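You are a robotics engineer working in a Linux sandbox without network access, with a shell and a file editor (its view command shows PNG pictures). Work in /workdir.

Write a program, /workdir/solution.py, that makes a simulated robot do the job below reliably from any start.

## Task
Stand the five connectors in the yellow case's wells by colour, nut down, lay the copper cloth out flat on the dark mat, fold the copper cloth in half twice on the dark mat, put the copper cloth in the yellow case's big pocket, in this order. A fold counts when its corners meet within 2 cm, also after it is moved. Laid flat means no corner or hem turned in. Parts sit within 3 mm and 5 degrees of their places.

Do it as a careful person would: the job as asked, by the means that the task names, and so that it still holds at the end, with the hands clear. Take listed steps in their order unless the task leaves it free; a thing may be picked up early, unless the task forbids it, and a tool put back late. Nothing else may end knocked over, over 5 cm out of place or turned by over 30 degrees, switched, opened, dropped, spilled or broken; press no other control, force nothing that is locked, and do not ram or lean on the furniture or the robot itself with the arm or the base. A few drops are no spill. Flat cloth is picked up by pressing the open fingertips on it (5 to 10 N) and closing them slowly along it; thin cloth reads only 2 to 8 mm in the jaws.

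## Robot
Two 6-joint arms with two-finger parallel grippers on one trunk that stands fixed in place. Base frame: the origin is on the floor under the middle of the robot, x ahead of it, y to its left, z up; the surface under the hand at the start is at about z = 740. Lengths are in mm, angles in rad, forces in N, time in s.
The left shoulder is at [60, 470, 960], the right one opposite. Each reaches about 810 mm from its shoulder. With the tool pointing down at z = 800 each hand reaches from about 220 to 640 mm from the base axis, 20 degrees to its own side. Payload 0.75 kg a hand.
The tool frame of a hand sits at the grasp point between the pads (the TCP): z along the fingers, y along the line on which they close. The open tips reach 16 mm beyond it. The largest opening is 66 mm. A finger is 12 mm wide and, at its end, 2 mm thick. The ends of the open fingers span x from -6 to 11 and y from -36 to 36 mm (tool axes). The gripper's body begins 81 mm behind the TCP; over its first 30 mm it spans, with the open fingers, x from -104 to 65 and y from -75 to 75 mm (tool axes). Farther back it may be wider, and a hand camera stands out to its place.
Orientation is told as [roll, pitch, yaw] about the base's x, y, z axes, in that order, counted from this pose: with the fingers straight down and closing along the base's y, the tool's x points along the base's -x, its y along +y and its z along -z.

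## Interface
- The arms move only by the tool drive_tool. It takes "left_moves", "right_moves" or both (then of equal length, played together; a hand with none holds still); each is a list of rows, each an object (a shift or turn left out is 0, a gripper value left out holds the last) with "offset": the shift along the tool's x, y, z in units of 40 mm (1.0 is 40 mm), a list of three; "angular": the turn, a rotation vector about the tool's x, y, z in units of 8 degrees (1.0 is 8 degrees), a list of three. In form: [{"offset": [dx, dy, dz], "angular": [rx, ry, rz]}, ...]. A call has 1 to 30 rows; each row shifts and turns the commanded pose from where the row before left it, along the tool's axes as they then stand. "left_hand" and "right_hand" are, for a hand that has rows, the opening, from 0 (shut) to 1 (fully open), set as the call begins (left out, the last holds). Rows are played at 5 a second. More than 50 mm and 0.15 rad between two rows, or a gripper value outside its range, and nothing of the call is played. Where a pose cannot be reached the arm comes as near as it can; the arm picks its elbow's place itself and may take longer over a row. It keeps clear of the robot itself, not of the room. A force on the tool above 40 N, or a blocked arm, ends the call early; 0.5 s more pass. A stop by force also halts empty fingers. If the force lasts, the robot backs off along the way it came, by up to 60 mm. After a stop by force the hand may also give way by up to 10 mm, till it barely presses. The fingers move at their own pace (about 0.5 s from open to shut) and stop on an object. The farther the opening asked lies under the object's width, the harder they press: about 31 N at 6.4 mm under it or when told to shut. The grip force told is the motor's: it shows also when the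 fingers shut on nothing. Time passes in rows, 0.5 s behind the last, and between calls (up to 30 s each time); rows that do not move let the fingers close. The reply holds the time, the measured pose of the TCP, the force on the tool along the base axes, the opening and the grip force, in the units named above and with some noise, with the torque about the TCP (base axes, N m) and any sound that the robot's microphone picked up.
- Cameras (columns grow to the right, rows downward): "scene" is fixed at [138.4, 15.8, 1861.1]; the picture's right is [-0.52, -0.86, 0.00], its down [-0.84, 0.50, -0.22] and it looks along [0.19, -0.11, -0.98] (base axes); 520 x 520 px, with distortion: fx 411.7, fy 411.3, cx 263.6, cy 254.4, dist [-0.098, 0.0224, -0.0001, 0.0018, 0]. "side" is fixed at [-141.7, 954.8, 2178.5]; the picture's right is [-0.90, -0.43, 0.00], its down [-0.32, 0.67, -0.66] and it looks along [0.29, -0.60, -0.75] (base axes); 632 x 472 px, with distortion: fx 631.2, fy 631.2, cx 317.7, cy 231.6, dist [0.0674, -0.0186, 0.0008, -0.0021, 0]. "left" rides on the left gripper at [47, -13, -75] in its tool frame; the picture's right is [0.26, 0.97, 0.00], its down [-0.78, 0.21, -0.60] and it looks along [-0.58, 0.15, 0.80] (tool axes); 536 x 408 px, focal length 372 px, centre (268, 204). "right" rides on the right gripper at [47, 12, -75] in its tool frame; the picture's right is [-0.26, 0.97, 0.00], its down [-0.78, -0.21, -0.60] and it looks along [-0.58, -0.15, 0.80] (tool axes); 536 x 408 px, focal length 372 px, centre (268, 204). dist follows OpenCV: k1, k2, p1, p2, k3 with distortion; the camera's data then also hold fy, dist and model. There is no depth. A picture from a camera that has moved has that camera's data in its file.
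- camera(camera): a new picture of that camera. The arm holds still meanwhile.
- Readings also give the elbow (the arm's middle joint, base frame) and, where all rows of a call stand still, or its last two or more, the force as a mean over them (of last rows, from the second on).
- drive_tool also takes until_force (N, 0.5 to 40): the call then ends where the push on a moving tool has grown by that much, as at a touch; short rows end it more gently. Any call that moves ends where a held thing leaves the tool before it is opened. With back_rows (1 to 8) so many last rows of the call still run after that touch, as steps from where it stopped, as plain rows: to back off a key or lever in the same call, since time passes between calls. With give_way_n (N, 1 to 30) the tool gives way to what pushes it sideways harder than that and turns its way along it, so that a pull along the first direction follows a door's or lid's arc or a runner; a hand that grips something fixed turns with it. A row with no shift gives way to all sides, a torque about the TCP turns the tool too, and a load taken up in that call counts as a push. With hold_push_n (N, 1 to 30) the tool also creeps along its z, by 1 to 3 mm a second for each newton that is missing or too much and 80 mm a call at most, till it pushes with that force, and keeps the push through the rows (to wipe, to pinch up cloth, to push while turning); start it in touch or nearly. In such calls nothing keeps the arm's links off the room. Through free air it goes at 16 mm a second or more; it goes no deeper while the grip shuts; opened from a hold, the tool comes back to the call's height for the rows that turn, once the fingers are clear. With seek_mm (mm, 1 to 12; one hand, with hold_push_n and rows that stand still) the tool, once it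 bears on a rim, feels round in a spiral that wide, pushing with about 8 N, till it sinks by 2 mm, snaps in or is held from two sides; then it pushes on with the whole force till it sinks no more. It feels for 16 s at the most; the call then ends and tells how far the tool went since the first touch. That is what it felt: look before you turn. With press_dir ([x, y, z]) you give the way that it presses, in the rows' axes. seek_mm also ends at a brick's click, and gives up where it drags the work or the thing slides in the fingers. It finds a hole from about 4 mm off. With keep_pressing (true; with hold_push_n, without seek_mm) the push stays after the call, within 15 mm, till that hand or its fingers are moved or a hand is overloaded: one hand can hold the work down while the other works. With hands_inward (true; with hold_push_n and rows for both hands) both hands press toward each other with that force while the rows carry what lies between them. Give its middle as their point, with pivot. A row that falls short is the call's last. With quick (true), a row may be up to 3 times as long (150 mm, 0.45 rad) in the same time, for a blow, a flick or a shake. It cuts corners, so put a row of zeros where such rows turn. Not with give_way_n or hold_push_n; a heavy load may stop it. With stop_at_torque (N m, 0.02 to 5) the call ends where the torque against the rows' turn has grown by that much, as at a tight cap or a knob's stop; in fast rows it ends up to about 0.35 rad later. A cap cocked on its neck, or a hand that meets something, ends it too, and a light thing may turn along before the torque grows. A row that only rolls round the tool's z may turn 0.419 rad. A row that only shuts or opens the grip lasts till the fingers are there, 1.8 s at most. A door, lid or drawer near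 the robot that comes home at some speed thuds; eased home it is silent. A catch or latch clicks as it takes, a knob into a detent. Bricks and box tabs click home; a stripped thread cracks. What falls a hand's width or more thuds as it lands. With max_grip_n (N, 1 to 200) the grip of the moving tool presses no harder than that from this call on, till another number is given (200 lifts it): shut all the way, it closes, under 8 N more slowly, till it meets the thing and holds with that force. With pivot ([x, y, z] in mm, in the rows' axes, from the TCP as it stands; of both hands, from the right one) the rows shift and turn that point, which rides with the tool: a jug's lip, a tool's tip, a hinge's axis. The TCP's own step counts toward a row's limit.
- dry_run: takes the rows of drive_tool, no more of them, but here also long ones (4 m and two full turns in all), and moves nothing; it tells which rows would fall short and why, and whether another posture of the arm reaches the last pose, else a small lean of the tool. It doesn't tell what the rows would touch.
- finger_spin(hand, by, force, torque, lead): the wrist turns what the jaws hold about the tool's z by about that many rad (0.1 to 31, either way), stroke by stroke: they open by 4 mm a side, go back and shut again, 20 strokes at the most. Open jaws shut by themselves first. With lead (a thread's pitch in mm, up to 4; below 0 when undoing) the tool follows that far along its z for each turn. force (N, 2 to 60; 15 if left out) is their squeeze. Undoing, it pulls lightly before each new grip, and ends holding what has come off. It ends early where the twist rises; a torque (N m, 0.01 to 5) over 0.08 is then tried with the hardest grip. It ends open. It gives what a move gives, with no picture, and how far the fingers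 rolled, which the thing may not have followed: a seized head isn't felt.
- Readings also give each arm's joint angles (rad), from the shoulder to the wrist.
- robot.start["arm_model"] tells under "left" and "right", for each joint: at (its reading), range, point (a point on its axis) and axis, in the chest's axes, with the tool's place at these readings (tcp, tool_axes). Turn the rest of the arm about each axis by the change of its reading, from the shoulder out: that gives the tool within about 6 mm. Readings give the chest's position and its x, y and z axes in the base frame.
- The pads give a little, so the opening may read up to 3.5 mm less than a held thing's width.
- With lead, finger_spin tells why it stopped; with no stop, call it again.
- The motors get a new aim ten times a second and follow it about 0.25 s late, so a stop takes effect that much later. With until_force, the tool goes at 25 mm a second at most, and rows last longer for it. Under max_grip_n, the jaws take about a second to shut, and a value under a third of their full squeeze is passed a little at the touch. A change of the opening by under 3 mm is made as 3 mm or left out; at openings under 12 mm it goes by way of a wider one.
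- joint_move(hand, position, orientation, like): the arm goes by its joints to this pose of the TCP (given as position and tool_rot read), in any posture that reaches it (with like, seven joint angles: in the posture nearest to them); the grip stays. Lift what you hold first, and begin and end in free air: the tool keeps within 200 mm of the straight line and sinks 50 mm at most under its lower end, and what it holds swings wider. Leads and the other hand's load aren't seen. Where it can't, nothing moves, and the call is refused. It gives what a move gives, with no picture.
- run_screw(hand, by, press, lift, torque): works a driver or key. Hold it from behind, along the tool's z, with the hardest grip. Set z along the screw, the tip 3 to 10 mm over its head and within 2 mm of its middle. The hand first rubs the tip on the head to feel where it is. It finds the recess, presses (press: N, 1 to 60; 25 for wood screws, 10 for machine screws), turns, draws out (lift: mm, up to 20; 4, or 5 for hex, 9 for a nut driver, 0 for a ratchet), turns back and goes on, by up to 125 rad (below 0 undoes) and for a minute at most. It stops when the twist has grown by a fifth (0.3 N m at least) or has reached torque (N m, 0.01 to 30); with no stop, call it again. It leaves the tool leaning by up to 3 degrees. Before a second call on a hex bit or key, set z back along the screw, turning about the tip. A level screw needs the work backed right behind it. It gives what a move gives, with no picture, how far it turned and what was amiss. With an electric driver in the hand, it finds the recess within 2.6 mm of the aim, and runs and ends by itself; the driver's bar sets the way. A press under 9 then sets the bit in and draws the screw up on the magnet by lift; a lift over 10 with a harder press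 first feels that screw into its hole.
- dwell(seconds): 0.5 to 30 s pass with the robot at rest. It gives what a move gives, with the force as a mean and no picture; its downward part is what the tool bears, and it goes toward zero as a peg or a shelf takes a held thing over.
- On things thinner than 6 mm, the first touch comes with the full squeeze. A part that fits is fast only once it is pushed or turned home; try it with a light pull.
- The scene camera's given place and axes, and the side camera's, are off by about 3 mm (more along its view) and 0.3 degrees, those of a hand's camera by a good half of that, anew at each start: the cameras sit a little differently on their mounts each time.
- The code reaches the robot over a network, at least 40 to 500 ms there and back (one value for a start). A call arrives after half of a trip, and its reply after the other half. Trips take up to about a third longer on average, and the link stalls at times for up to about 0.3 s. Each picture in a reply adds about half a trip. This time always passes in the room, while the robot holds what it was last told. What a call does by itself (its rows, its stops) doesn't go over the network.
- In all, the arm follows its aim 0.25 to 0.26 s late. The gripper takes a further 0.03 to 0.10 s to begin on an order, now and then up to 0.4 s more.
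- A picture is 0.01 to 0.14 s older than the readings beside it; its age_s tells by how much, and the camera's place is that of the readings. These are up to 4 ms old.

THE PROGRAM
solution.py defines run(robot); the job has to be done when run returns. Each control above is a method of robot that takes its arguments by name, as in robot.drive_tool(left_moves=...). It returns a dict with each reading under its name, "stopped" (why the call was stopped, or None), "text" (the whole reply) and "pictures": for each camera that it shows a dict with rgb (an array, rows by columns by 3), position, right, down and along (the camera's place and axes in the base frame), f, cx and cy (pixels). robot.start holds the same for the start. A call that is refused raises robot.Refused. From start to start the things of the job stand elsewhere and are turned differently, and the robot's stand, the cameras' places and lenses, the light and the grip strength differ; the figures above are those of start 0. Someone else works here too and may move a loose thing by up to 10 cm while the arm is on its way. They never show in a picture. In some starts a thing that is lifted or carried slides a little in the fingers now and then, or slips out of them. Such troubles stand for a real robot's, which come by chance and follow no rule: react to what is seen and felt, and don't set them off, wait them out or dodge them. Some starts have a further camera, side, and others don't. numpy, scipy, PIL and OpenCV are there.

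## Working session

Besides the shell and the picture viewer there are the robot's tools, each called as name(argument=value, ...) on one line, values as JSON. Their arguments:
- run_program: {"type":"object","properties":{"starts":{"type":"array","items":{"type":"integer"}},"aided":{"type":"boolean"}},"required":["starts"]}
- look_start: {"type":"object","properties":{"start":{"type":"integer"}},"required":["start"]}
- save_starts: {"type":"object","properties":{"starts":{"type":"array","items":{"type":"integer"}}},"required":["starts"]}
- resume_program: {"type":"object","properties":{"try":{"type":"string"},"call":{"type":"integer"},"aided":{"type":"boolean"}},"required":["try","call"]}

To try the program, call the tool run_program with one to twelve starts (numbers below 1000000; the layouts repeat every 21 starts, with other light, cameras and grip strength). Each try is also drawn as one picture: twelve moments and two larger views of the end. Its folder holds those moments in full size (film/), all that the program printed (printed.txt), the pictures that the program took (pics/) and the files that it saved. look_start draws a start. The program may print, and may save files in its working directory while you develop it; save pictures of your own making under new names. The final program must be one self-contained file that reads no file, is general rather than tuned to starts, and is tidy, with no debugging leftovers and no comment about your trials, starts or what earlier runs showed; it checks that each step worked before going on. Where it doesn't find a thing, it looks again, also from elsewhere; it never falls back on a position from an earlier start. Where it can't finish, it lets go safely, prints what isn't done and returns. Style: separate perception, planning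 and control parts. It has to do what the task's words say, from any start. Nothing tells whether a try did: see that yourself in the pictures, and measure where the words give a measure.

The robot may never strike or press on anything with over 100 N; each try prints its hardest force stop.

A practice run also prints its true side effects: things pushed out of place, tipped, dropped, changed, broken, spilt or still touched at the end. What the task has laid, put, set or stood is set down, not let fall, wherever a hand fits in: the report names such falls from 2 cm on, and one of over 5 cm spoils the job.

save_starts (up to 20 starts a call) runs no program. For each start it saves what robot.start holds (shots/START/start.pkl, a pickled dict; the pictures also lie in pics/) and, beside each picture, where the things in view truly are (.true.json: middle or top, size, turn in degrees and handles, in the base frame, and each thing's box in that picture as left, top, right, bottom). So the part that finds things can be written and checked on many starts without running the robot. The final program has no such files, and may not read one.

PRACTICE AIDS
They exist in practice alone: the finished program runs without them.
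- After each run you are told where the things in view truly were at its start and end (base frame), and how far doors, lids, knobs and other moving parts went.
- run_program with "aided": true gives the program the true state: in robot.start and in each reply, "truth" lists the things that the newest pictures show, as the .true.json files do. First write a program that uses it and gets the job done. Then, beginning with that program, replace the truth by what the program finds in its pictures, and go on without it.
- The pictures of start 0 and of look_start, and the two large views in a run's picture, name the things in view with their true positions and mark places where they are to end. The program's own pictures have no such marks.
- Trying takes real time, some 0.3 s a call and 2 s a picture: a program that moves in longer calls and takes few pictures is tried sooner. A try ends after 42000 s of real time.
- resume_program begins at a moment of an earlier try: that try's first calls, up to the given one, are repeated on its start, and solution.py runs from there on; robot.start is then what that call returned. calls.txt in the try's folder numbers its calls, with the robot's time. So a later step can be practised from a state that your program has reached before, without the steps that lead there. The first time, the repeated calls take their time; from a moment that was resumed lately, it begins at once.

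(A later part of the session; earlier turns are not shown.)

```bash
cd /workdir; cat src/80_cloth.py
```

```text
# ======================================================================================
# Control: the cloth
# ======================================================================================

SIDE = {"left": 1, "right": -1}
SLOW_GRIP, FIRM_GRIP = 7.8, 25.0
SLOW_JAW_STEP = 1.65
SAME_FACE, OTHER_FACE = 1, -1


class Pinch:
    """A way to pinch up an edge: the inner finger stands on cloth of that bulk, the outer one sweeps the mat.

    depth is how far the middle between the open fingers lies inside the edge.
    """

    def __init__(self, gap, depth, push, bulk=0.0, most_tilt=0.0):
        self.gap, self.depth, self.push, self.bulk, self.most_tilt = gap, depth, push, bulk, most_tilt

    def tilt(self, gap):
        """The tilt that keeps the outer finger down at that opening."""
        return min(np.arcsin(min(1.0, self.bulk / max(gap, 1.0))), self.most_tilt) + 1.5 * DEG

    def sweep(self, gap, outer, count):
        """Rows that keep the inner fingertip still while the fingers close. outer: the sign of the way outward."""
        def about_inner(opening):
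            return frame(np.eye(3), (0, -outer * opening / 2, TIP))

        frames = [np.eye(4)]
        for k in range(1, count + 1):
            opening = max(0.0, gap - 2 * SLOW_JAW_STEP * k)
            roll = twist(np.r_[outer * (self.tilt(opening) - self.tilt(gap)), 0, 0, 0, 0, 0])
            frames.append(about_inner(gap + 6) @ roll @ np.linalg.inv(about_inner(opening)))
        return steps_through(frames)


class Underhand(Pinch):
    """A pinch in which the outer finger lies still under the cloth and the inner one comes down on it."""

    def sweep(self, gap, outer, count):
        return super().sweep(gap, -outer, count)


# Pinches that are tried one after another till one holds.
ONE_LAYER = [Pinch(38, 12, 5), Pinch(46, 16, 5), Pinch(56, 21, 6)]
FOUR_LAYERS = [Pinch(42, 4, 6, 6.5, 0.33), Pinch(60, 18, 7, 6.5, 0.33)]
# Ridge pinches: opening, push.
RIDGES = [(42, 7), (46, 8.5)]
CREASE_RIDGES = [(44, 8.5), (46, 10)]


def in_reach(poses):
    if any(p is None for p in poses.values()):
        raise Setback("the cloth is out of reach")
    return poses


class Hold:
    """How a hand holds a tip: its yaw and lean at the pinch, the way to its outer finger, where on
    the flat cloth the fingertips are, counted from the tip, and which face is to come up."""

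    SLIP = 3.5

    def __init__(self, p, gap, tip):
        self.yaw, self.lean, self.face = p[3], p[4:], SAME_FACE
        self.outer = left_of(way(p[3])) * np.sign(left_of(way(p[3])) @ tip.outward)
        self.skew = wrap(heading(self.outer) - heading(tip.outward))
        offset = moved(frame_of(p), TIP * UP)[:2] - (gap / 2 - self.SLIP) * self.outer - tip.xy
        self.depth, self.aside = -offset @ tip.outward, offset @ left_of(tip.outward)

    def place(self, tip):
        """Where the fingertips are when the held tip lies there."""
        return tip.xy - self.depth * tip.outward + self.face * self.aside * left_of(tip.outward)

    def turn(self, outward):
        """The turn of the hand after which the held tip lies that way."""
        return wrap(heading(self.face * turned(outward, self.face * self.skew)) - heading(self.outer))


class Handling:
    """Takes, carries and lays the cloth."""

    # The fingers let go low and tilted outward: a tip that was bent upright would stay raised.
    LAY_TILT, LAY_HEIGHT = 0.6, 17.0
    CREEP = 1.0

    def __init__(self, job):
        self.job, self.rig, self.arms, self.held = job, job.rig, job.rig.arms, job.held

    def shape(self):
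        return self.job.first_seen(Shape.seen_in, "cloth", [hand for hand in HANDS if hand not in self.held])

    def floor(self, hand, xy=None):
        """The height at which this hand meets what lies under the cloth."""
        z = MAT_Z if xy is None else support_z(xy, self.job.mat, self.job.case)
        return z + self.job.touch[HANDS.index(hand)]

    def holds(self, hand):
        return 0.9 < self.rig.gap(hand) < 20

    def tips(self, hand):
        return moved(self.rig.tool(hand), TIP * UP)

    def move(self, stations, **options):
        """Leads the hands through stations (hand: pose)."""
        stopped = self.rig.glide({hand: [station[hand] for station in stations] for hand in stations[0]}, **options)
        if stopped and stopped != OUT_OF_REACH:
            raise Setback(stopped)

    def carry(self, stations, **options):
        self.move(stations, **options)
        if not all(self.holds(hand) for hand in stations[0]):
            raise Setback("the cloth has left the fingers")

    def hover(self, poses):
        """Brings the open hands to these poses from above, with an idle hand out of the way."""
        self.job.park(*(hand for hand in HANDS if hand not in poses and hand not in self.held))
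        over = {hand: self.arms[hand].reaching(p[:2], 870, p[3], p[4:]) for hand, p in poses.items()}
        near = all(norm(self.rig.pose(hand)[:2] - p[:2]) < 75 for hand, p in poses.items())
        self.move([over] * (not near) + [poses], pace=25 if near else 45, gaps=dict.fromkeys(poses, FULL_GAP), rest=1)

    def look_along(self, sights, run):
        """Close-ups of places (hand: tip) along their outward ways, if the hands turn so, from run mm short of them."""
        poses = {}
        for hand, sight in sights.items():
            bearing = self.arms[hand].bearing(sight.xy)
            yaw = bearing + np.clip(wrap(heading(sight.outward) - bearing), -2.1, 2.1)
            over_case = (np.abs(unplaced(self.job.case, sight.xy)) < CASE_HALF).all()
            poses[hand] = self.arms[hand].reaching(sight.xy - run * way(yaw), 853 if over_case else 815, yaw)
        self.move([poses], pace=45, rest=1, gaps=dict.fromkeys(poses, FULL_GAP))
        return {hand: self.rig.look(hand) for hand in sights}

    def pinch_poses(self, spots, pinch):
        return in_reach({hand: pinch_pose(self.arms[hand], tip.flat(), self.floor(hand, tip.xy) + pinch.bulk / 2,
                                          pinch.depth, pinch.tilt(pinch.gap)) for hand, tip in spots.items()})

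    def locate(self, spots, poses):
        """Looks at each tip from two places over its pinch."""
        views = {hand: [] for hand in spots}
        for inward in (50, 0):
            shifts = {hand: inward * tip.outward + 14 * way(poses[hand][3]) for hand, tip in spots.items()}
            self.hover({hand: backed(poses[hand], 50) - np.r_[shift, 0, 0, 0, 0] for hand, shift in shifts.items()})
            for hand in spots:
                views[hand].append(self.rig.look(hand))
        found = {hand: tip_in_space(*views[hand], tip, self.floor(hand, tip.xy), 32) for hand, tip in spots.items()}
        if None in found.values():
            raise Setback("a corner is not where it was")
        return found

    def take(self, spots, pinches=ONE_LAYER, aimed=True):
        """Pinches a tip with each hand; if aimed, where the hand's camera shows it."""
        spots, waiting = dict(spots), list(spots)
        for pinch in pinches:
            if aimed:
                seeking = {hand: spots[hand] for hand in waiting}
                spots.update(self.locate(seeking, self.pinch_poses(seeking, pinch)))
            poses = self.pinch_poses({hand: spots[hand] for hand in waiting}, pinch)
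            self.hover({hand: backed(p, 42) for hand, p in poses.items()})
            self.rig.descend(poses, [30, 20], backed)
            for hand in waiting if aimed else []:
                seen = tip_near(self.rig.look(hand), spots[hand], self.floor(hand, spots[hand].xy), 10) or spots[hand]
                poses[hand][:2] += seen.xy - spots[hand].xy
                spots[hand] = seen
            self.touch_down(poses, pinch.gap, pinch.push)
            self.held.update({hand: Hold(self.rig.pose(hand), pinch.gap, spots[hand].flat()) for hand in waiting})
            self.shut(waiting, pinch.push, pinch)
            waiting = self.empty_handed(waiting)
            if not waiting:
                return spots
        raise Setback("the fingers get no hold on the cloth")

    def ridge_poses(self, spots, lean=0.0):
        return in_reach({hand: ridge_pose(self.arms[hand], spot, self.floor(hand, spot.xy), lean)
                         for hand, spot in spots.items()})

    def take_ridges(self, spots, lean=0.0, ridges=RIDGES):
        """Pinches a ridge of the upper layer with each hand, with as much cloth from either side."""
        waiting = list(spots)
        for gap, push in ridges:
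            poses = self.ridge_poses({hand: spots[hand] for hand in waiting}, lean)
            self.rig.descend(poses, [30, 20], backed)
            self.touch_down(poses, gap, push)
            self.held.update({hand: Hold(self.rig.pose(hand), gap, spots[hand]) for hand in waiting})
            self.shut(waiting, push)
            waiting = self.empty_handed(waiting)
            if not waiting:
                return
        raise Setback("the fingers get no hold on the cloth")

    def empty_handed(self, hands):
        """Opens and lifts those of the hands that have shut on nothing. Gives them."""
        empty = [hand for hand in hands if not self.holds(hand)]
        if empty:
            self.rig.still(empty, 1, gaps=dict.fromkeys(empty, 20))
            self.move([self.lift_off(empty, 40)])
        return empty

    def touch_down(self, poses, gap, push):
        """Presses the open fingertips down at these poses. Under the load they creep away from the shoulder."""
        rig = self.rig
        poses = {hand: p - np.r_[self.CREEP * way(self.arms[hand].bearing(p)), 0, 0, 0, 0] for hand, p in poses.items()}
        for height in (12, 10, 9):
            rig.descend(poses, [height], gaps=dict.fromkeys(poses, gap))
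            if all(norm(rig.pose(hand)[:2] - p[:2]) < 2.5 for hand, p in poses.items()):
                break
        rig.descend(poses, [3, -2])
        for _ in range(3):
            rig.still(poses, 4, hold_push_n=push)
            heights = {hand: rig.pose(hand)[2] - p[2] for hand, p in poses.items()}
            if max(heights.values()) < 6:
                break
        for hand, height in heights.items():
            self.job.touch[HANDS.index(hand)] += 0.3 * np.clip(height, -3, 3)

    def shut(self, hands, push, pinch=None):
        """Closes slowly; with the hands at rest, or moving as a pinch at an edge calls for."""
        count = int(max(self.rig.gap(hand) for hand in hands) / 2 / SLOW_JAW_STEP) + 4
        rows = dict.fromkeys(hands, [np.zeros(6)] * count)
        for hand in hands if pinch else []:
            outer = np.sign(self.rig.tool(hand)[:2, 1] @ self.held[hand].outer)
            rows[hand] = pinch.sweep(self.rig.gap(hand), outer, count)
        shut = dict.fromkeys(hands, 0)
        self.rig.drive(rows, gaps=shut, hold_push_n=push, max_grip_n=SLOW_GRIP)
        self.rig.still(hands, 2, gaps=shut, hold_push_n=push, max_grip_n=FIRM_GRIP)

    def station(self, places, height, turns, leans=None):
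        """Poses with the fingertips that high over the mat, each hand turned from its yaw at the pinch."""
        poses = {}
        for hand, xy in places.items():
            arm = self.arms[hand]
            yaw = np.clip(self.held[hand].yaw + turns[hand], arm.bearing(xy) - 2.3, arm.bearing(xy) + 2.3)
            poses[hand] = arm.reaching(xy, self.floor(hand) + height, yaw, leans[hand] if leans else (0.0, 0.0))
        return poses

    def over(self, targets, height, tilt=0.0, shift=(0.0, 0.0)):
        """Poses that have the held tips over their targets."""
        return self.station({hand: self.held[hand].place(tip) + shift for hand, tip in targets.items()}, height,
                            {hand: self.held[hand].turn(tip.outward) for hand, tip in targets.items()},
                            {hand: -tilt * tip.outward for hand, tip in targets.items()})

    def lift_off(self, hands, height=30):
        return {hand: raised(self.rig.pose(hand), height) for hand in hands}

    def release(self, poses, gap=22):
        """Comes down to the poses, opens and draws the fingers back, so that nothing is taken along."""
        self.rig.descend(poses, [12, 5, 0])
        self.rig.still(poses, 1, gaps=dict.fromkeys(poses, gap))
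        away = {hand: withdrawn(p, 40) for hand, p in poses.items()}
        self.move([away, {hand: raised(p, 30) for hand, p in away.items()}], pace=12)
        for hand in poses:
            del self.held[hand]

    def let_go(self):
        """Lowers whatever the hands still hold to the mat, and opens them."""
        holding = [hand for hand in self.held if self.holds(hand)]
        places = {hand: self.tips(hand)[:2] for hand in holding}
        if any(self.tips(hand)[2] > MAT_Z + 40 for hand in holding):
            middle = np.mean(list(places.values()), 0)
            shift = np.clip((420, self.job.mat[1] / 2) - middle, -400, 400)
            turns = dict.fromkeys(holding, 0.0)
            places = {hand: xy + shift for hand, xy in places.items()}
            height = max(self.tips(hand)[2] for hand in holding) - MAT_Z
            self.rig.glide({hand: [self.station({hand: xy}, z, turns)[hand] for z in (max(height, 130), 30)]
                            for hand, xy in places.items()}, pace=20)
        self.rig.still(HANDS, 2, gaps=dict.fromkeys(HANDS, 40))
        self.held.clear()


class Spreading(Handling):
    """Lays the cloth out flat."""

    EDGE_HEIGHT = 40.0
    # The hands draw the cloth this far toward the robot as they lay it.
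    DRAWN_ALONG = 8.0
    # A roll is this long only if it hangs from a corner.
    FULL_ROLL = 365.0
    # A pinch bends a tip up. With the hands tilted so far, the cloth's weight bends it back.
    BACK_TILT = 0.9

    def fetch(self, shape):
        """Takes the cloth by its upper layer, wherever it is, and lays it down anew on the left of the mat."""
        spot = shape.core()
        on_mat = support_z(spot, self.job.mat, self.job.case) <= MAT_Z
        hand = "left" if on_mat and norm(spot - self.arms["left"].shoulder[:2]) < 710 else "right"
        spots = {hand: Tip(spot, spot - self.arms[hand].shoulder[:2])}
        self.hover({hand: backed(self.ridge_poses(spots)[hand], 60)})
        self.take_ridges(spots)
        if hand == "left":
            self.draw_out(spot, self.roll_line())
            self.put_down("left")
        else:
            heap = np.array([380.0, 30.0])
            self.carry([self.lift_off([hand]), self.station({hand: spot}, 340, {hand: 0.0}),
                        self.station({hand: heap + (0, 60)}, 340, {hand: 0.0})], pace=25)
            self.release(self.station({hand: heap}, 45, {hand: 0.0}), 40)

    def roll_line(self):
        return max(340, self.job.mat[0] - 108)

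    def put_down(self, hand):
        self.release({hand: raised(self.rig.pose(hand), MAT_Z + self.LAY_HEIGHT - self.tips(hand)[2])})

    def open_out(self, shape):
        """From a heap by way of a roll and a triangle, which show the corners one after the other."""
< truncated lines 307-364 >
...by_near_edge(self, shape):
        self.lay_by(share_out(self.arms, sorted(shape.corners(), key=lambda tip: tip.xy[0])[:2])[1], shape)

    def turn_over(self, shape):
        """Lays the cloth by its far corners, which brings up what was turned under."""
        self.lay_by(share_out(self.arms, sorted(shape.corners(), key=lambda tip: tip.xy[0])[2:])[1], shape)

    def lay_by(self, corners, shape):
        spots = self.take(corners)
        for hold in self.held.values():
            hold.face = OTHER_FACE if turns_over(spots, shape) else SAME_FACE
        self.lay_by_edge()

    def lay_by_edge(self):
        """Hangs the cloth from two neighbouring corners and lays it toward the robot, its far hem dragging."""
        middle = cloth_place(self.job.mat) + (self.DRAWN_ALONG, 0)
        diagonals = {hand: np.array([-1, SIDE[hand]]) for hand in HANDS}
        targets = {hand: Tip(middle + diagonal * CLOTH_SIDE / 2, diagonal) for hand, diagonal in diagonals.items()}

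        def over(run, height, tilt=0.0):
            """Tips that are turned over are bent down, and upright fingers bend them back."""
            return self.over(targets, height, tilt * (1.0 if self.held["left"].face == SAME_FACE else 0.2), (run, 0))

        start, first = self.lift_off(HANDS), over(200, 300)
        half_way = {hand: (start[hand] + first[hand]) / 2 for hand in HANDS}
        self.carry([start, half_way, first, over(270, 345, self.BACK_TILT), over(300, 345)], pace=25, rest=2)
        self.carry([over(run, height) for run, height in ((240, 270), (150, 215), (40, 215), (10, 345))], pace=28)
        farthest = min(362, self.job.mat[0] + MAT_HALF - targets["left"].xy[0] - 18)
        self.carry([over(farthest, 340)], pace=25, rest=4)
        height = self.EDGE_HEIGHT
        steps = (farthest - 35, 285), (235, 262), (130, 190), (45, 55 + height, 0.2), (14, 17 + height, 0.45)
        self.carry([over(*step) for step in steps], pace=20)
        self.release(over(0, height, self.LAY_TILT))

    def look_at_corners(self, shape):
        """Finds the open cloth's corners, anticlockwise from the near right; their flaw is how blunt they look.

        Seen from over the cloth, a corner that is only raised looks whole.
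        """
        self.corners = near_right, far_right, far_left, near_left = frame_tips(shape.frame())
        for tips in ({"left": far_left, "right": far_right}, {"left": near_left, "right": near_right}):
            for hand, view in self.look_along(tips, 75).items():
                tips[hand].flaw = bluntness(view, tips[hand], MAT_Z + 2)
        self.job.report("corners cut off by " + ", ".join(f"{tip.flaw:.1f}" for tip in self.corners) + " mm")
        return self.corners

    def smooth(self, shape):
        """One hand holds the cloth down, while the other one flattens what is turned in or up on its side."""
        for hand, other in (HANDS, HANDS[::-1]):
            dents = [dent for dent in turned_in(self.corners, NEAT_CORNERS)
                     if SIDE[hand] * (dent.xy[1] - shape.middle[1]) > 0]
            if dents:
                self.pin_down(other, shape.middle + (0, 100 * SIDE[other]))
            for dent in dents:
                self.brush(hand, dent)

    def pin_down(self, hand, xy):
        """Presses the cloth to the mat there with one hand, while the other one makes room."""
        other = HANDS[1 - HANDS.index(hand)]
        pin = self.arms[hand].reaching(xy, self.floor(hand), self.arms[hand].bearing(xy))
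        aside = (xy[0] - 60, xy[1] + 260 * SIDE[other])
        waiting = self.arms[other].reaching(aside, self.floor(other) + 70, self.arms[other].bearing(aside))
        lifted = {hand: self.lift_off([hand], 45 * (self.tips(hand)[2] < 850))[hand] for hand in HANDS}
        self.move([lifted, {hand: raised(pin, 50), other: waiting}], pace=40, gaps={hand: 8, other: 0})
        self.rig.descend({hand: pin}, [25, 10, 0])
        self.rig.still([hand], 4, hold_push_n=8, keep_pressing=True)

    def brush(self, hand, dent):
        """Passes outward just above the cloth, which turns a flap back, and presses the flap down."""
        arm = self.arms[hand]
        yaw = arm.bearing(dent.xy) + wrap(heading(dent.outward) - arm.bearing(dent.xy), np.pi / 2)

        def over(run, height):
            return {hand: arm.reaching(dent.xy + run * dent.outward, self.floor(hand) + height, yaw)}

        runs = np.linspace(-dent.flaw - 24, dent.flaw - 3, 4)
        self.move([over(runs[0] - 14, 45)], pace=35)
        self.rig.descend(over(runs[0] - 7, 0), [25, 12])
        for run in runs:
            self.rig.settle(over(run, 4))
        self.rig.settle(over(runs[-1], -1))
        self.rig.still([hand], 4, hold_push_n=3)
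        self.move([self.lift_off([hand], 45)], pace=25)


class Folding(Handling):
    """Folds the flat cloth twice and puts it into the pocket.

    For a fold the hands lift the cloth by the line of the crease, so that its halves hang
    side by side, and lay them down together.
    """

    # The ways down: how far the hands are short of their landing, their height, the share of their tilt.
    # The doubled cloth hangs splayed, and its leading half must be dragged back before it bears.
    FIRST_DRAPE = [(202, 164, 0.0), (182, 140, 0.0), (130, 112, 0.0), (65, 70, 0.3), (15, 30, 0.8), (0, 12, 1.0)]
    SECOND_DRAPE = [(250, 170, 0.0), (205, 152, 0.0), (160, 134, 0.0), (110, 102, 0.0), (60, 66, 0.3), (15, 30, 0.8),
                    (0, 12, 1.0)]
    # On a bared hem the fingers stand with their outer edges; later they lean on to make room for the far hand.
    ON_EDGE = 0.42
    LEANING_BACK = np.array([0.74, 0.0])
    PEEL = 23.0
    # The upper half tends to land too far from the robot; the ends of the second crease are set against that.
    SKEW = 2.0
    FOLD_TILT, FOLD_RUN = 0.62, 6.5

    def find_hems(self, hems, lean=0.0, pinch=None):
        """The hems as the hands' cameras show them from over their pinches."""
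        poses = self.pinch_poses(hems, pinch) if pinch else self.ridge_poses(hems, lean)
        self.hover({hand: backed(p, 42) for hand, p in poses.items()})
        found = {hand: hem_near(self.rig.look(hand), hem, self.floor(hand)) for hand, hem in hems.items()}
        if None in found.values():
            raise Setback("a hem is not where it was")
        return found

    def peel(self, hem):
        """Slides the upper layer back from the open hem, for a pinch takes one layer only."""
        start, finish = (self.ridge_poses({"left": hem.inside(depth)}, self.ON_EDGE) for depth in (9, 9 + self.PEEL))
        self.rig.descend(start, [30, 20], backed)
        self.touch_down(start, 42, 5)
        self.rig.slide("left", start["left"], finish["left"], 5)
        self.move([self.lift_off(["left"], 30)], pace=30)

    def take_lower_layer(self, hem):
        """The left hand takes the lower layer at the open hem, on which the upper one then rides, and leans back."""
        def station(xy, height):
            return self.station({"left": xy}, height, {"left": 0.0}, {"left": self.held["left"].lean})

        self.peel(self.find_hems({"left": hem}, self.ON_EDGE)["left"])
        for _ in range(3):
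            hem = self.find_hems({"left": hem}, self.ON_EDGE)["left"]
            self.take_ridges({"left": hem.inside(5.5)}, self.ON_EDGE)
            xy = self.tips("left")[:2]
            self.held["left"].lean = self.LEANING_BACK
            self.carry([station(xy, 24)], pace=12)
            self.rig.settle(station(xy, 27))
            if not lies_at(self.rig.look("left"), hem, self.floor("left")):
                return
            self.release(station(xy - 12 * hem.outward, 8), 42)
        raise Setback("the fingers get no hold on the lower layer")

    def drape(self, ends, trailing, steps, tilts, aside=0.0):
        """Lifts the cloth and lays it so that it trails behind the hands, which come in from aside."""
        turns = dict.fromkeys(ends, 0.0)

        def station(places, height, share):
            leans = {hand: self.held[hand].lean + share * np.array(tilts[hand]) for hand in ends}
            return self.station(places, height, turns, leans)

        def over(run, height, share):
            shift = run * trailing + aside * np.clip((run - 130) / 100, 0, 1) * left_of(trailing)
            return station({hand: xy + shift for hand, xy in ends.items()}, height, share)

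        hanging, *sinking, landed = (over(*step) for step in steps)
        lifted = station({hand: self.tips(hand)[:2] for hand in ends}, 178, 0.0)
        self.carry([self.lift_off(ends, 25), lifted, hanging], pace=16, rest=3)
        self.carry(sinking, pace=16)
        self.release(landed)

    def halve(self, shape):
        """The first fold: its crease comes to lie across the mat, away from the robot."""
        right, _, left, _ = side_middles(shape.frame())
        hems = self.find_hems({"left": left, "right": right})
        self.take_ridges({hand: hem.inside(10) for hand, hem in hems.items()})
        half = norm(self.tips("left") - self.tips("right")) / 2 + 1
        ends = {hand: strip_place(self.job.mat) + (0, SIDE[hand] * half) for hand in HANDS}
        self.drape(ends, way(np.pi), self.FIRST_DRAPE, dict.fromkeys(HANDS, (-0.3, 0)))

    def quarter(self, shape):
        """The second fold: its crease comes to lie toward the case."""
        _, far, _, near = side_middles(shape.frame())
        self.take_lower_layer(near.shifted((0, self.SKEW)))
        far = self.find_hems({"right": far.shifted((0, -self.SKEW))})["right"]
        self.take_ridges({"right": far.inside(13)}, ridges=CREASE_RIDGES)
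        span = norm(self.tips("left") - self.tips("right")) + 1
        end = packet_place(self.job.case)
        for hold in self.held.values():
            hold.lean = hold.lean + (0, 0.3)
        ends, tilts = {"left": end, "right": end + (span, 0)}, {"left": (-0.3, 0), "right": (0, 0)}
        self.drape(ends, way(np.pi / 2), self.SECOND_DRAPE, tilts, end[0] - 320)

    def take_fold(self, fold, run, tilt):
        """Slides the outer finger under the fold and brings the inner one down on it, which pleats no layer."""
        pinch = Underhand(36, 0, 3)

        def under(depth):
            z = self.floor("right", fold.xy) + pinch.gap / 2 * np.sin(tilt)
            middle = depth + pinch.gap / 2 * np.cos(tilt)
            return in_reach({"right": pinch_pose(self.arms["right"], fold, z, middle, tilt)})

        start, finish = under(-11), under(run)
        self.rig.descend(start, [32, 20], gaps={"right": pinch.gap})
        self.touch_down(start, pinch.gap, pinch.push)
        self.rig.slide("right", start["right"], finish["right"], pinch.push)
        self.held["right"] = Hold(self.rig.pose("right"), pinch.gap, fold)
        self.shut(["right"], pinch.push, pinch)
        return not self.empty_handed(["right"])

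    def take_packet(self, shape, forward):
        """Takes the packet by the middle of its last fold, where no layer can be missed.

        Gives a function for the poses in which that fold faces forward.
        """
        def station(xy, height, tilt=0.45):
            return self.station({"right": xy}, height, {"right": self.held["right"].turn(forward)},
                                {"right": -tilt * forward})

        fold = side_middles(shape.frame())[0]
        for run in (self.FOLD_RUN, self.FOLD_RUN + 10):
            fold = self.find_hems({"right": fold}, pinch=FOUR_LAYERS[0])["right"]
            if self.take_fold(fold, run, self.FOLD_TILT):
                return station
        self.take(self.find_hems({"right": fold}, pinch=FOUR_LAYERS[0]), FOUR_LAYERS, aimed=False)
        return station

    def look_at_stack(self, shape):
        """Gives how far apart the packet's free corners lie."""
        corner = frame_tips(shape.frame())[3]
        z = support_z(shape.middle, self.job.mat, self.job.case)
        hand = "left" if z == MAT_Z else "right"
        view = self.look_along({hand: Tip(corner.xy, -corner.outward)}, 45)[hand]
        self.stack = Stack(view, corner, z)
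        self.job.report(f"corners {self.stack.spread:.1f} mm apart, the top one off by {-self.stack.offset.round()}")
        return self.stack.spread

    def look_at_strip(self, shape):
        """Gives how far apart the corners lie after the first fold."""
        near_right, _, _, near_left = frame_tips(shape.frame())
        corners = {"left": near_left, "right": near_right}
        views = self.look_along({hand: Tip(tip.xy, -tip.outward) for hand, tip in corners.items()}, 45)
        left, right = (Stack(views[hand], corners[hand], MAT_Z).spread for hand in HANDS)
        self.job.report(f"corners {left:.1f} and {right:.1f} mm apart")
        return max(left, right)

    def draw_top(self, shape):
        """Draws the packet's top corner, and the upper half with it, over the corners that show under it."""
        arm, stack = self.arms["left"], self.stack
        xy = stack.top - 32 * frame_tips(shape.frame())[3].outward
        start = arm.reaching(xy, self.floor("left") + 6, arm.bearing(xy))
        self.hover({"left": raised(start, 45)})
        self.rig.descend({"left": start}, [30, 20], gaps={"left": 8})
        self.touch_down({"left": start}, 8, 3)
        start[:2] = self.rig.pose("left")[:2]
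        self.rig.slide("left", start, start + np.r_[top_shift(stack), 0, 0, 0, 0], 3)
        self.move([self.lift_off(["left"], 12), self.lift_off(["left"], 45)], pace=15)

    def square_up(self, shape):
        """Tows the packet over the mat with its fold raised, so that its layers pull straight."""
        self.job.park("left")
        entry = pocket_entry(self.job.case)
        station = self.take_packet(shape, entry.outward)
        start = self.tips("right")[:2]
        end = start + np.clip((entry.inside(88).xy - start) * (0.3, 1), -150, 40)
        path = [station(start + share * (end - start), height) for share, height in ((0.3, 68), (0.65, 72))]
        self.carry([self.lift_off(["right"], 25), *path, station(end - 14 * entry.outward, 32)], pace=12)
        self.release(station(end, 14), 30)

    def stow(self, shape):
        """Tows the packet into the pocket."""
        self.job.find_landmarks()
        entry = pocket_entry(self.job.case)
        inward = entry.outward
        station = self.take_packet(shape, inward)
        start = self.tips("right")[:2]

        def beyond_wall(run, height, tilt=0.45):
            return station(entry.xy + run * inward + 10 * np.clip(1 - run / 150, 0, 1) * left_of(inward), height, tilt)

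        way_left = (entry.xy - start) @ inward
        run_up = [station(start + 0.4 * (entry.xy - start), 45)] * int(way_left > 60)
        steps = (-20, 72), (40, 70), (100, 55)
        over_wall = [beyond_wall(run, height) for run, height in steps if run > 15 - way_left]
        self.carry([self.lift_off(["right"], 25), *run_up, *over_wall, beyond_wall(172, 28, 0.3)], pace=12)
        self.release(beyond_wall(182, 16, 0.3), 30)
```

```bash
cd /workdir; sed -n 300,368p src/80_cloth.py; cat src/70_seating.py
```

```text
        return max(340, self.job.mat[0] - 108)

    def put_down(self, hand):
        self.release({hand: raised(self.rig.pose(hand), MAT_Z + self.LAY_HEIGHT - self.tips(hand)[2])})

    def open_out(self, shape):
        """From a heap by way of a roll and a triangle, which show the corners one after the other."""
        tip, x = best_tip(self.arms["left"], shape), self.roll_line()
        for tries_left in (2, 1, 0):
            if not self.held:
                self.take({"left": tip})
            self.draw_out(shape.middle, x)
            shape = self.shape()
            tip = shape.farthest((0.0, -1.0))
            if hangs_over(shape, self.job.mat):
                x += 45
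                continue
            if norm(tip.xy - self.tips("left")[:2]) > self.FULL_ROLL or not tries_left:
                break
            self.put_down("left")
        self.take({"right": tip})
        corner = self.lay_triangle()
        neighbours = [tip for tip in self.shape().tips()
                      if -55 < norm(tip.xy - corner.xy) - CLOTH_SIDE < 35 and tip.xy[0] < corner.xy[0] - 120]
        if not neighbours:
            raise Setback("no second corner shows")
        self.take({"left": neighbours[0]})
        self.lay_by_edge()

    def draw_out(self, start, x):
        """Hangs the cloth from the left hand and draws it out to the left: a corner ends up as its tail."""
        hold, leftward = self.held["left"], way(np.pi / 2)
        yaw_as_it_lay, hold.face = hold.yaw + hold.turn(leftward), OTHER_FACE
        if abs(yaw_as_it_lay) < abs(hold.yaw + hold.turn(leftward)):
            hold.face = SAME_FACE

        def station(xy, height, share=1.0):
            return self.station({"left": xy}, height, {"left": share * hold.turn(leftward)})

        self.carry([self.lift_off(["left"]), station(start, 250, 0.4), station((x + 20, 180), 475, 0.8),
                    station((x, -75), 470)], pace=30, rest=4)
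        self.carry([station((x, y), height) for y, height in ((-55, 390), (95, 250), (300, 60), (385, 30))], pace=24)

    def lay_triangle(self):
        """Lifts the roll by both ends and lays it so that its loose corners point to the robot.

        The right hand keeps its corner. Gives where that lies.
        """
        half = norm(self.tips("left") - self.tips("right")) / 2 - 2
        middle = np.array([545, self.job.mat[1] / 2 + 50])
        ends = {hand: Tip(middle, (0, SIDE[hand])).inside(-half - self.held[hand].depth) for hand in HANDS}

        def over(shift, height, tilt=0.0):
            return self.over(ends, height, tilt, shift)

        self.carry([self.lift_off(HANDS), over((-205, 80), 170), over((-250, 0), 290)], pace=24, rest=4)
        self.carry([over((-235, 0), 215), over((-45, 0), 50, 0.3), over((0, 0), 26, 0.5)], pace=20)
        self.release(self.over({"left": ends["left"]}, self.LAY_HEIGHT, self.LAY_TILT))
        return ends["right"]

    def lay_again(self, shape):
        corners = shape.corners()
        self.lay_by(best_edge(self.arms, zip(corners, corners[1:] + corners[:1]), shape), shape)

    def lay_by_near_edge(self, shape):
        self.lay_by(share_out(self.arms, sorted(shape.corners(), key=lambda tip: tip.xy[0])[:2])[1], shape)

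    def turn_over(self, shape):
        """Lays the cloth by its far corners, which brings up what was turned under."""


# ======================================================================================
# Control: the connectors
# ======================================================================================

class Seating:
    """Stands the connectors in their wells with the right hand."""

    HAND = "right"
    HOVER_Z = 872.0
    MOST_STEPS = 22
    # Places to look from: offset in the case's frame, yaw (degrees).
    LOOKOUTS = [((-215, 50), 0), ((-200, -130), 0), ((-110, -190), -20), ((-170, -30), -60),
                ((-170, -30), 60), ((-230, 110), 50), ((-210, -220), -40), ((-20, -170), 20),
                ((-90, 20), 0), ((-150, 170), 20), ((-160, 260), 70), ((-20, 190), 30),
                ((20, -40), 0), ((-130, -290), -60), ((-190, 170), 120), ((-190, -140), -120)]
    # The lean with which a lying connector is taken; turned upright, it leaves the hand leaning the other way.
    RIGHTING_LEAN = 47 * DEG
    # How far the hand hovers toward its camera's side, so that all of a lying connector is in the picture.
    INTO_VIEW = 25.0

    def __init__(self, job):
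        self.job, self.rig, self.arm = job, job.rig, job.rig.arms[self.HAND]
        self.loose = {}
        self.seated = set()
        self.held = None

    def well(self, connector):
        return placed(self.job.case, WELLS[connector.name])

    def posts(self, but):
        """What stands in the way, as rows of [x, y, top, radius]."""
        walls = Outline.box(CASE_HALF, CASE_RIM_Z, 70, 0, 0).at(self.job.case).points
        pocket_edge = np.linspace(SQUARE[0], SQUARE[3], 50) * POCKET_HALF + POCKET_MIDDLE
        step = at_height(placed(self.job.case, pocket_edge), RING_Z)
        posts = [[*point, 1.0] for point in np.vstack([walls, step])]
        for name, other in CONNECTORS.items():
            if other is not but and name in self.seated:
                posts += other.posts(frame(np.eye(3), at_height(self.well(other), WELL_FLOOR_Z)))
            elif other is not but and name in self.loose:
                posts += other.posts(self.loose[name][0])
        return np.array(posts)

    def glide(self, *poses, **options):
        if self.rig.glide({self.HAND: poses}, **options) not in (None, OUT_OF_REACH):
            raise Setback("the hand was stopped on its way")

    def go_over(self, goal, **options):
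        """Takes the empty hand to a pose above everything on the table, rising first."""
        now = self.rig.pose(self.HAND)
        above = raised(goal, max(0, self.HOVER_Z - 10 - goal[2]))
        self.glide(raised(now, max(0, min(above[2], 900) - now[2])), above, goal, rest=1, **options)

    def note(self, view):
        """Takes from a picture where the connectors are that are not yet known to be seated."""
        for name in sorted(set(CONNECTORS) - self.seated):
            connector = CONNECTORS[name]
            if connector.in_well(view, self.well(connector)) is not None:
                self.seated.add(name)
                self.loose.pop(name, None)
                continue
            found = connector.find(view, self.job.mat, self.job.case)
            if found and found[1] > self.loose.get(name, (None, 0))[1]:
                self.loose[name] = found

    def look_round(self, sure):
        """Looks from one place after another till that share of each connector's edges has shown."""
        self.loose = {}
        for offset, yaw in self.LOOKOUTS:
            lookout = self.arm.reaching(placed(self.job.case, offset), 970, yaw * DEG)
            self.go_over(lookout, pace=45, gaps={self.HAND: FULL_GAP})
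            self.note(self.rig.look(self.HAND))
            if sum(share > sure for _, share in self.loose.values()) + len(self.seated) == len(CONNECTORS):
                break

    def spot(self, connector):
        """Looks again at a loose connector. Gives its frame."""
        view, last_seen = self.rig.look(self.HAND), self.loose[connector.name][0]
        if not connector.upright(last_seen) and connector.in_well(view, self.well(connector)) is not None:
            self.seated.add(connector.name)
            raise Setback(f"the {connector.name} connector is in its well already")
        found = connector.find(view, self.job.mat, self.job.case, last_seen)
        if not found or connector.upright(found[0]) != connector.upright(last_seen):
            raise Setback(f"the {connector.name} connector is not where it was")
        self.loose[connector.name] = found
        return found[0]

    def pick_up(self, connector, gap, plan):
        """Grips a loose connector in the pose that plan gives for its frame."""
        rig, hand = self.rig, self.HAND
        where = self.loose[connector.name][0]
        for _ in range(4):
            grip = plan(where)
            if grip is None:
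                raise Setback(f"the {connector.name} connector is out of reach")
            hover = backed(grip, self.HOVER_Z - grip[2])
            if not connector.upright(where):
                hover[:3] += self.INTO_VIEW * frame_of(grip)[:3, 0]
            self.go_over(hover, pace=40, gaps={hand: FULL_GAP})
            before, where = where, self.spot(connector)
            if norm(connector.middle(where) - connector.middle(before)) < 6:
                break
        grip[:2] += (connector.middle(where) - connector.middle(before))[:2]
        clear = max(post[2] for post in connector.posts(where)) + TIP + 12 - grip[2]
        self.glide(backed(grip, clear + 10), pace=12, gaps={hand: gap}, heed=0.5)
        rig.descend({hand: grip}, [clear], backed)
        before, where = where, self.spot(connector)
        if norm(connector.middle(where) - connector.middle(before)) > 6:
            raise Setback(f"the {connector.name} connector has been moved")
        grip[:2] += (connector.middle(where) - connector.middle(before))[:2]
        rig.descend({hand: grip}, np.linspace(clear, 0, 5)[1:], backed)
        rig.still([hand], 4, gaps={hand: 0}, max_grip_n=200)
        if connector.upright(where):
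            where = frame(turn(grip[3] * UP), where[:3, 3])
        self.held = np.linalg.inv(rig.tool(hand)) @ where
        self.held[1, 3] -= connector.middle(self.held)[1]
        del self.loose[connector.name]
        self.check_hold(connector)

    def check_hold(self, connector):
        if self.rig.gap(self.HAND) < connector.radius:
            self.held = None
            raise Setback(f"the {connector.name} connector is not in the fingers")

    def lowest(self, connector, p):
        """The height of the held connector's lowest point when the hand has that pose."""
        where = frame_of(p) @ self.held
        return min(moved(where, [0 * UP, connector.length * UP])[:, 2]) - connector.radius * norm(where[:2, 2])

    def carry(self, connector, goal):
        """Carries the connector, as low as it safely can, to over the goal."""
        rig, hand = self.rig, self.HAND
        now = rig.pose(hand)
        via, height = low_path(now[:2], goal[:2], self.posts(connector))
        if not connector.upright(rig.tool(hand) @ self.held):
            height = self.posts(connector)[:, 2].max() + 25
        start, end = (raised(p, height - self.lowest(connector, p)) for p in (now, goal))
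        self.glide(raised(start, 6), pace=12)
        if rig.pose(hand)[2] < start[2] - 5:
            rig.settle({hand: raised(start, 6)})
        between = (start + end) / 2
        self.glide(np.r_[via, between[2:]], end, pace=20, rest=1)
        self.check_hold(connector)

    def let_go(self, gap):
        """Opens and draws the fingers back."""
        self.rig.still([self.HAND], 3, gaps={self.HAND: gap})
        self.held = None
        now = self.rig.pose(self.HAND)
        self.glide(backed(now, 55), raised(backed(now, 55), max(0, self.HOVER_Z - backed(now, 55)[2])), pace=25, rest=1)

    def set_down(self, connector, upright):
        """Puts the held connector on a free spot of the mat; if lying, across the arm's line, to be taken again."""
        spot = at_height(placed(self.job.mat, (-35, -80)), MAT_Z)
        bearing = self.arm.bearing(spot)
        where = frame(np.eye(3), spot) if upright else connector.lying(spot, 0.0)
        poses = holding_poses(self.arm, self.held, where, connector.side_height)
        poses = [p for p in poses if abs(p[3] - bearing) < 2.3]

        def dislike(p):
            nutward = -(frame_of(p) @ self.held)[:2, 2]
            return 0.2 * abs(p[3] - bearing) - min(self.arm.slack(p), 70) / 20 - 2 * nutward @ way(bearing - 1.2)

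        goal = roomiest(self.arm, poses, 0.0, self.posts(connector), dislike)
        if goal is None:
            raise Setback("there is no place to set the connector down")
        self.carry(connector, goal)
        self.glide(raised(goal, 28), pace=12)
        self.rig.descend({self.HAND: goal}, [18, 9, 3, -2])
        self.loose[connector.name] = (self.rig.tool(self.HAND) @ self.held, 0.5)
        self.let_go(2 * connector.radius + 24)

    def stand_up(self, connector):
        """Stands a lying connector up, after laying it where the leaning hand has room."""
        gap, posts = 2 * connector.radius + 14, self.posts(connector)

        def leaning(where):
            return lying_grip(self.arm, connector, where, gap, posts, [self.RIGHTING_LEAN])

        def steep(where):
            return lying_grip(self.arm, connector, where, gap, posts, np.arange(-0.3, 0.31, 0.1))

        where = self.loose[connector.name][0]
        middle = connector.middle(where)
        roomy = norm(posts[:, :2] - middle[:2]).min() > 125 and leaning(where) is not None
        self.pick_up(connector, gap, leaning if roomy else steep)
        self.set_down(connector, roomy)

    def over_well(self, connector, yaw):
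        """The hand's pose, at that yaw, that has the nut upright at the mouth of the well."""
        poses = holding_poses(self.arm, self.held, frame(np.eye(3), at_height(self.well(connector), RING_Z)))
        return min(poses, key=lambda p: abs(p[3] - yaw))

    def aim(self, connector):
        """Looks at the held connector and at the wells."""
        self.check_hold(connector)
        view = self.rig.look(self.HAND)
        self.held = connector.held(view, self.held)
        case = case_near(view, self.job.case)
        if case is None:
            raise Setback("the wells are not where they were")
        self.job.case = case

    def depth(self):
        return RING_Z - (self.rig.tool(self.HAND) @ self.held)[2, 3]

    def line_up(self, connector, yaw):
        """Brings the nut to just above the well's mouth. Gives the pose at the mouth."""
        rig, hand = self.rig, self.HAND
        for _ in range(3):
            heights = [height for height in (50, 36, 26, 18) if height < 3 - self.depth()]
            rig.descend({hand: self.over_well(connector, yaw)}, heights[-3:])
            self.aim(connector)
            mouth = self.over_well(connector, yaw)
            rig.descend({hand: mouth}, [12, 7, 3])
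            if norm(rig.pose(hand)[:2] - mouth[:2]) < 1.5:
                break
            self.glide(raised(mouth, 30), pace=15, heed=0.0)
        return mouth

    def press_home(self):
        """Pushes lightly till the nut sinks no more; at the rim it feels for the hole. Gives whether it is home."""
        depth, sought = self.depth(), False
        for _ in range(8):
            self.rig.still([self.HAND], 5, hold_push_n=5)
            before, depth = depth, self.depth()
            if depth - before < 1:
                if depth > 8 or sought:
                    break
                sought = True
                self.rig.still([self.HAND], 3, hold_push_n=6, seek_mm=4)
        return depth > 18

    def put_in(self, connector):
        """Carries the connector to its well, lowers it to the floor and lets go."""
        rig, hand, gap = self.rig, self.HAND, 2 * connector.radius + 14
        now, posts = rig.pose(hand), self.posts(connector)
        seats = holding_poses(self.arm, self.held, frame(np.eye(3), at_height(self.well(connector), WELL_FLOOR_Z)))
        bearing = self.arm.bearing(self.well(connector))
        seats = [p for p in seats if abs(p[3] - bearing) < 1.8]
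        seat = roomiest(self.arm, seats, gap, posts, lambda p: 2 * abs(p[3] - now[3]))
        if seat is None:
            raise Setback("the wells are out of reach")
        self.carry(connector, seat)
        for _ in range(3):
            mouth = self.line_up(connector, seat[3])
            rig.descend({hand: mouth}, [-3])
            if self.press_home():
                self.check_hold(connector)
                return self.let_go(gap)
            self.glide(raised(mouth, 42), pace=12)
        raise Setback(f"the {connector.name} connector does not go into its well")

    def seat(self, connector):
        gap, posts = 2 * connector.radius + 18, self.posts(connector)
        self.pick_up(connector, gap, lambda where: standing_grip(self.arm, connector, where[:3, 3], gap, posts))
        self.put_in(connector)
        self.rig.still([self.HAND], 1, gaps={self.HAND: FULL_GAP})
        if connector.in_well(self.rig.look(self.HAND), self.well(connector)) is None:
            raise Setback(f"the {connector.name} connector is not to be seen in its well")
        self.seated.add(connector.name)

    def recover(self, connector):
        """Sets down what the hand still holds, and looks where everything is."""
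        try:
            if self.held is not None:
                self.check_hold(connector)
                self.set_down(connector, connector.upright(self.rig.tool(self.HAND) @ self.held))
        except Setback:
            pass
        self.let_go(min(FULL_GAP, self.rig.gap(self.HAND) + 12))
        self.job.find_landmarks()
        self.look_round(0.72)

    def run(self):
        """Gives the names of the connectors that could not be seated."""
        failures, searches = dict.fromkeys(CONNECTORS, 0), 0
        for _ in range(self.MOST_STEPS):
            missing = [name for name in CONNECTORS if name not in self.seated and failures[name] < 6]
            waiting = [name for name in missing if name in self.loose]
            if not missing or (not waiting and searches == 3):
                break
            connector = CONNECTORS[min(waiting or missing, key=failures.get)]
            try:
                if waiting:
                    step = self.seat if connector.upright(self.loose[connector.name][0]) else self.stand_up
                    self.job.report(f"{step.__name__} {connector.name}")
                    step(connector)
                else:
                    searches += 1
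                    self.look_round(0.65)
            except Setback as trouble:
                self.job.report(trouble)
                failures[connector.name] += 1
                self.recover(connector)
        return sorted(set(CONNECTORS) - self.seated)
```

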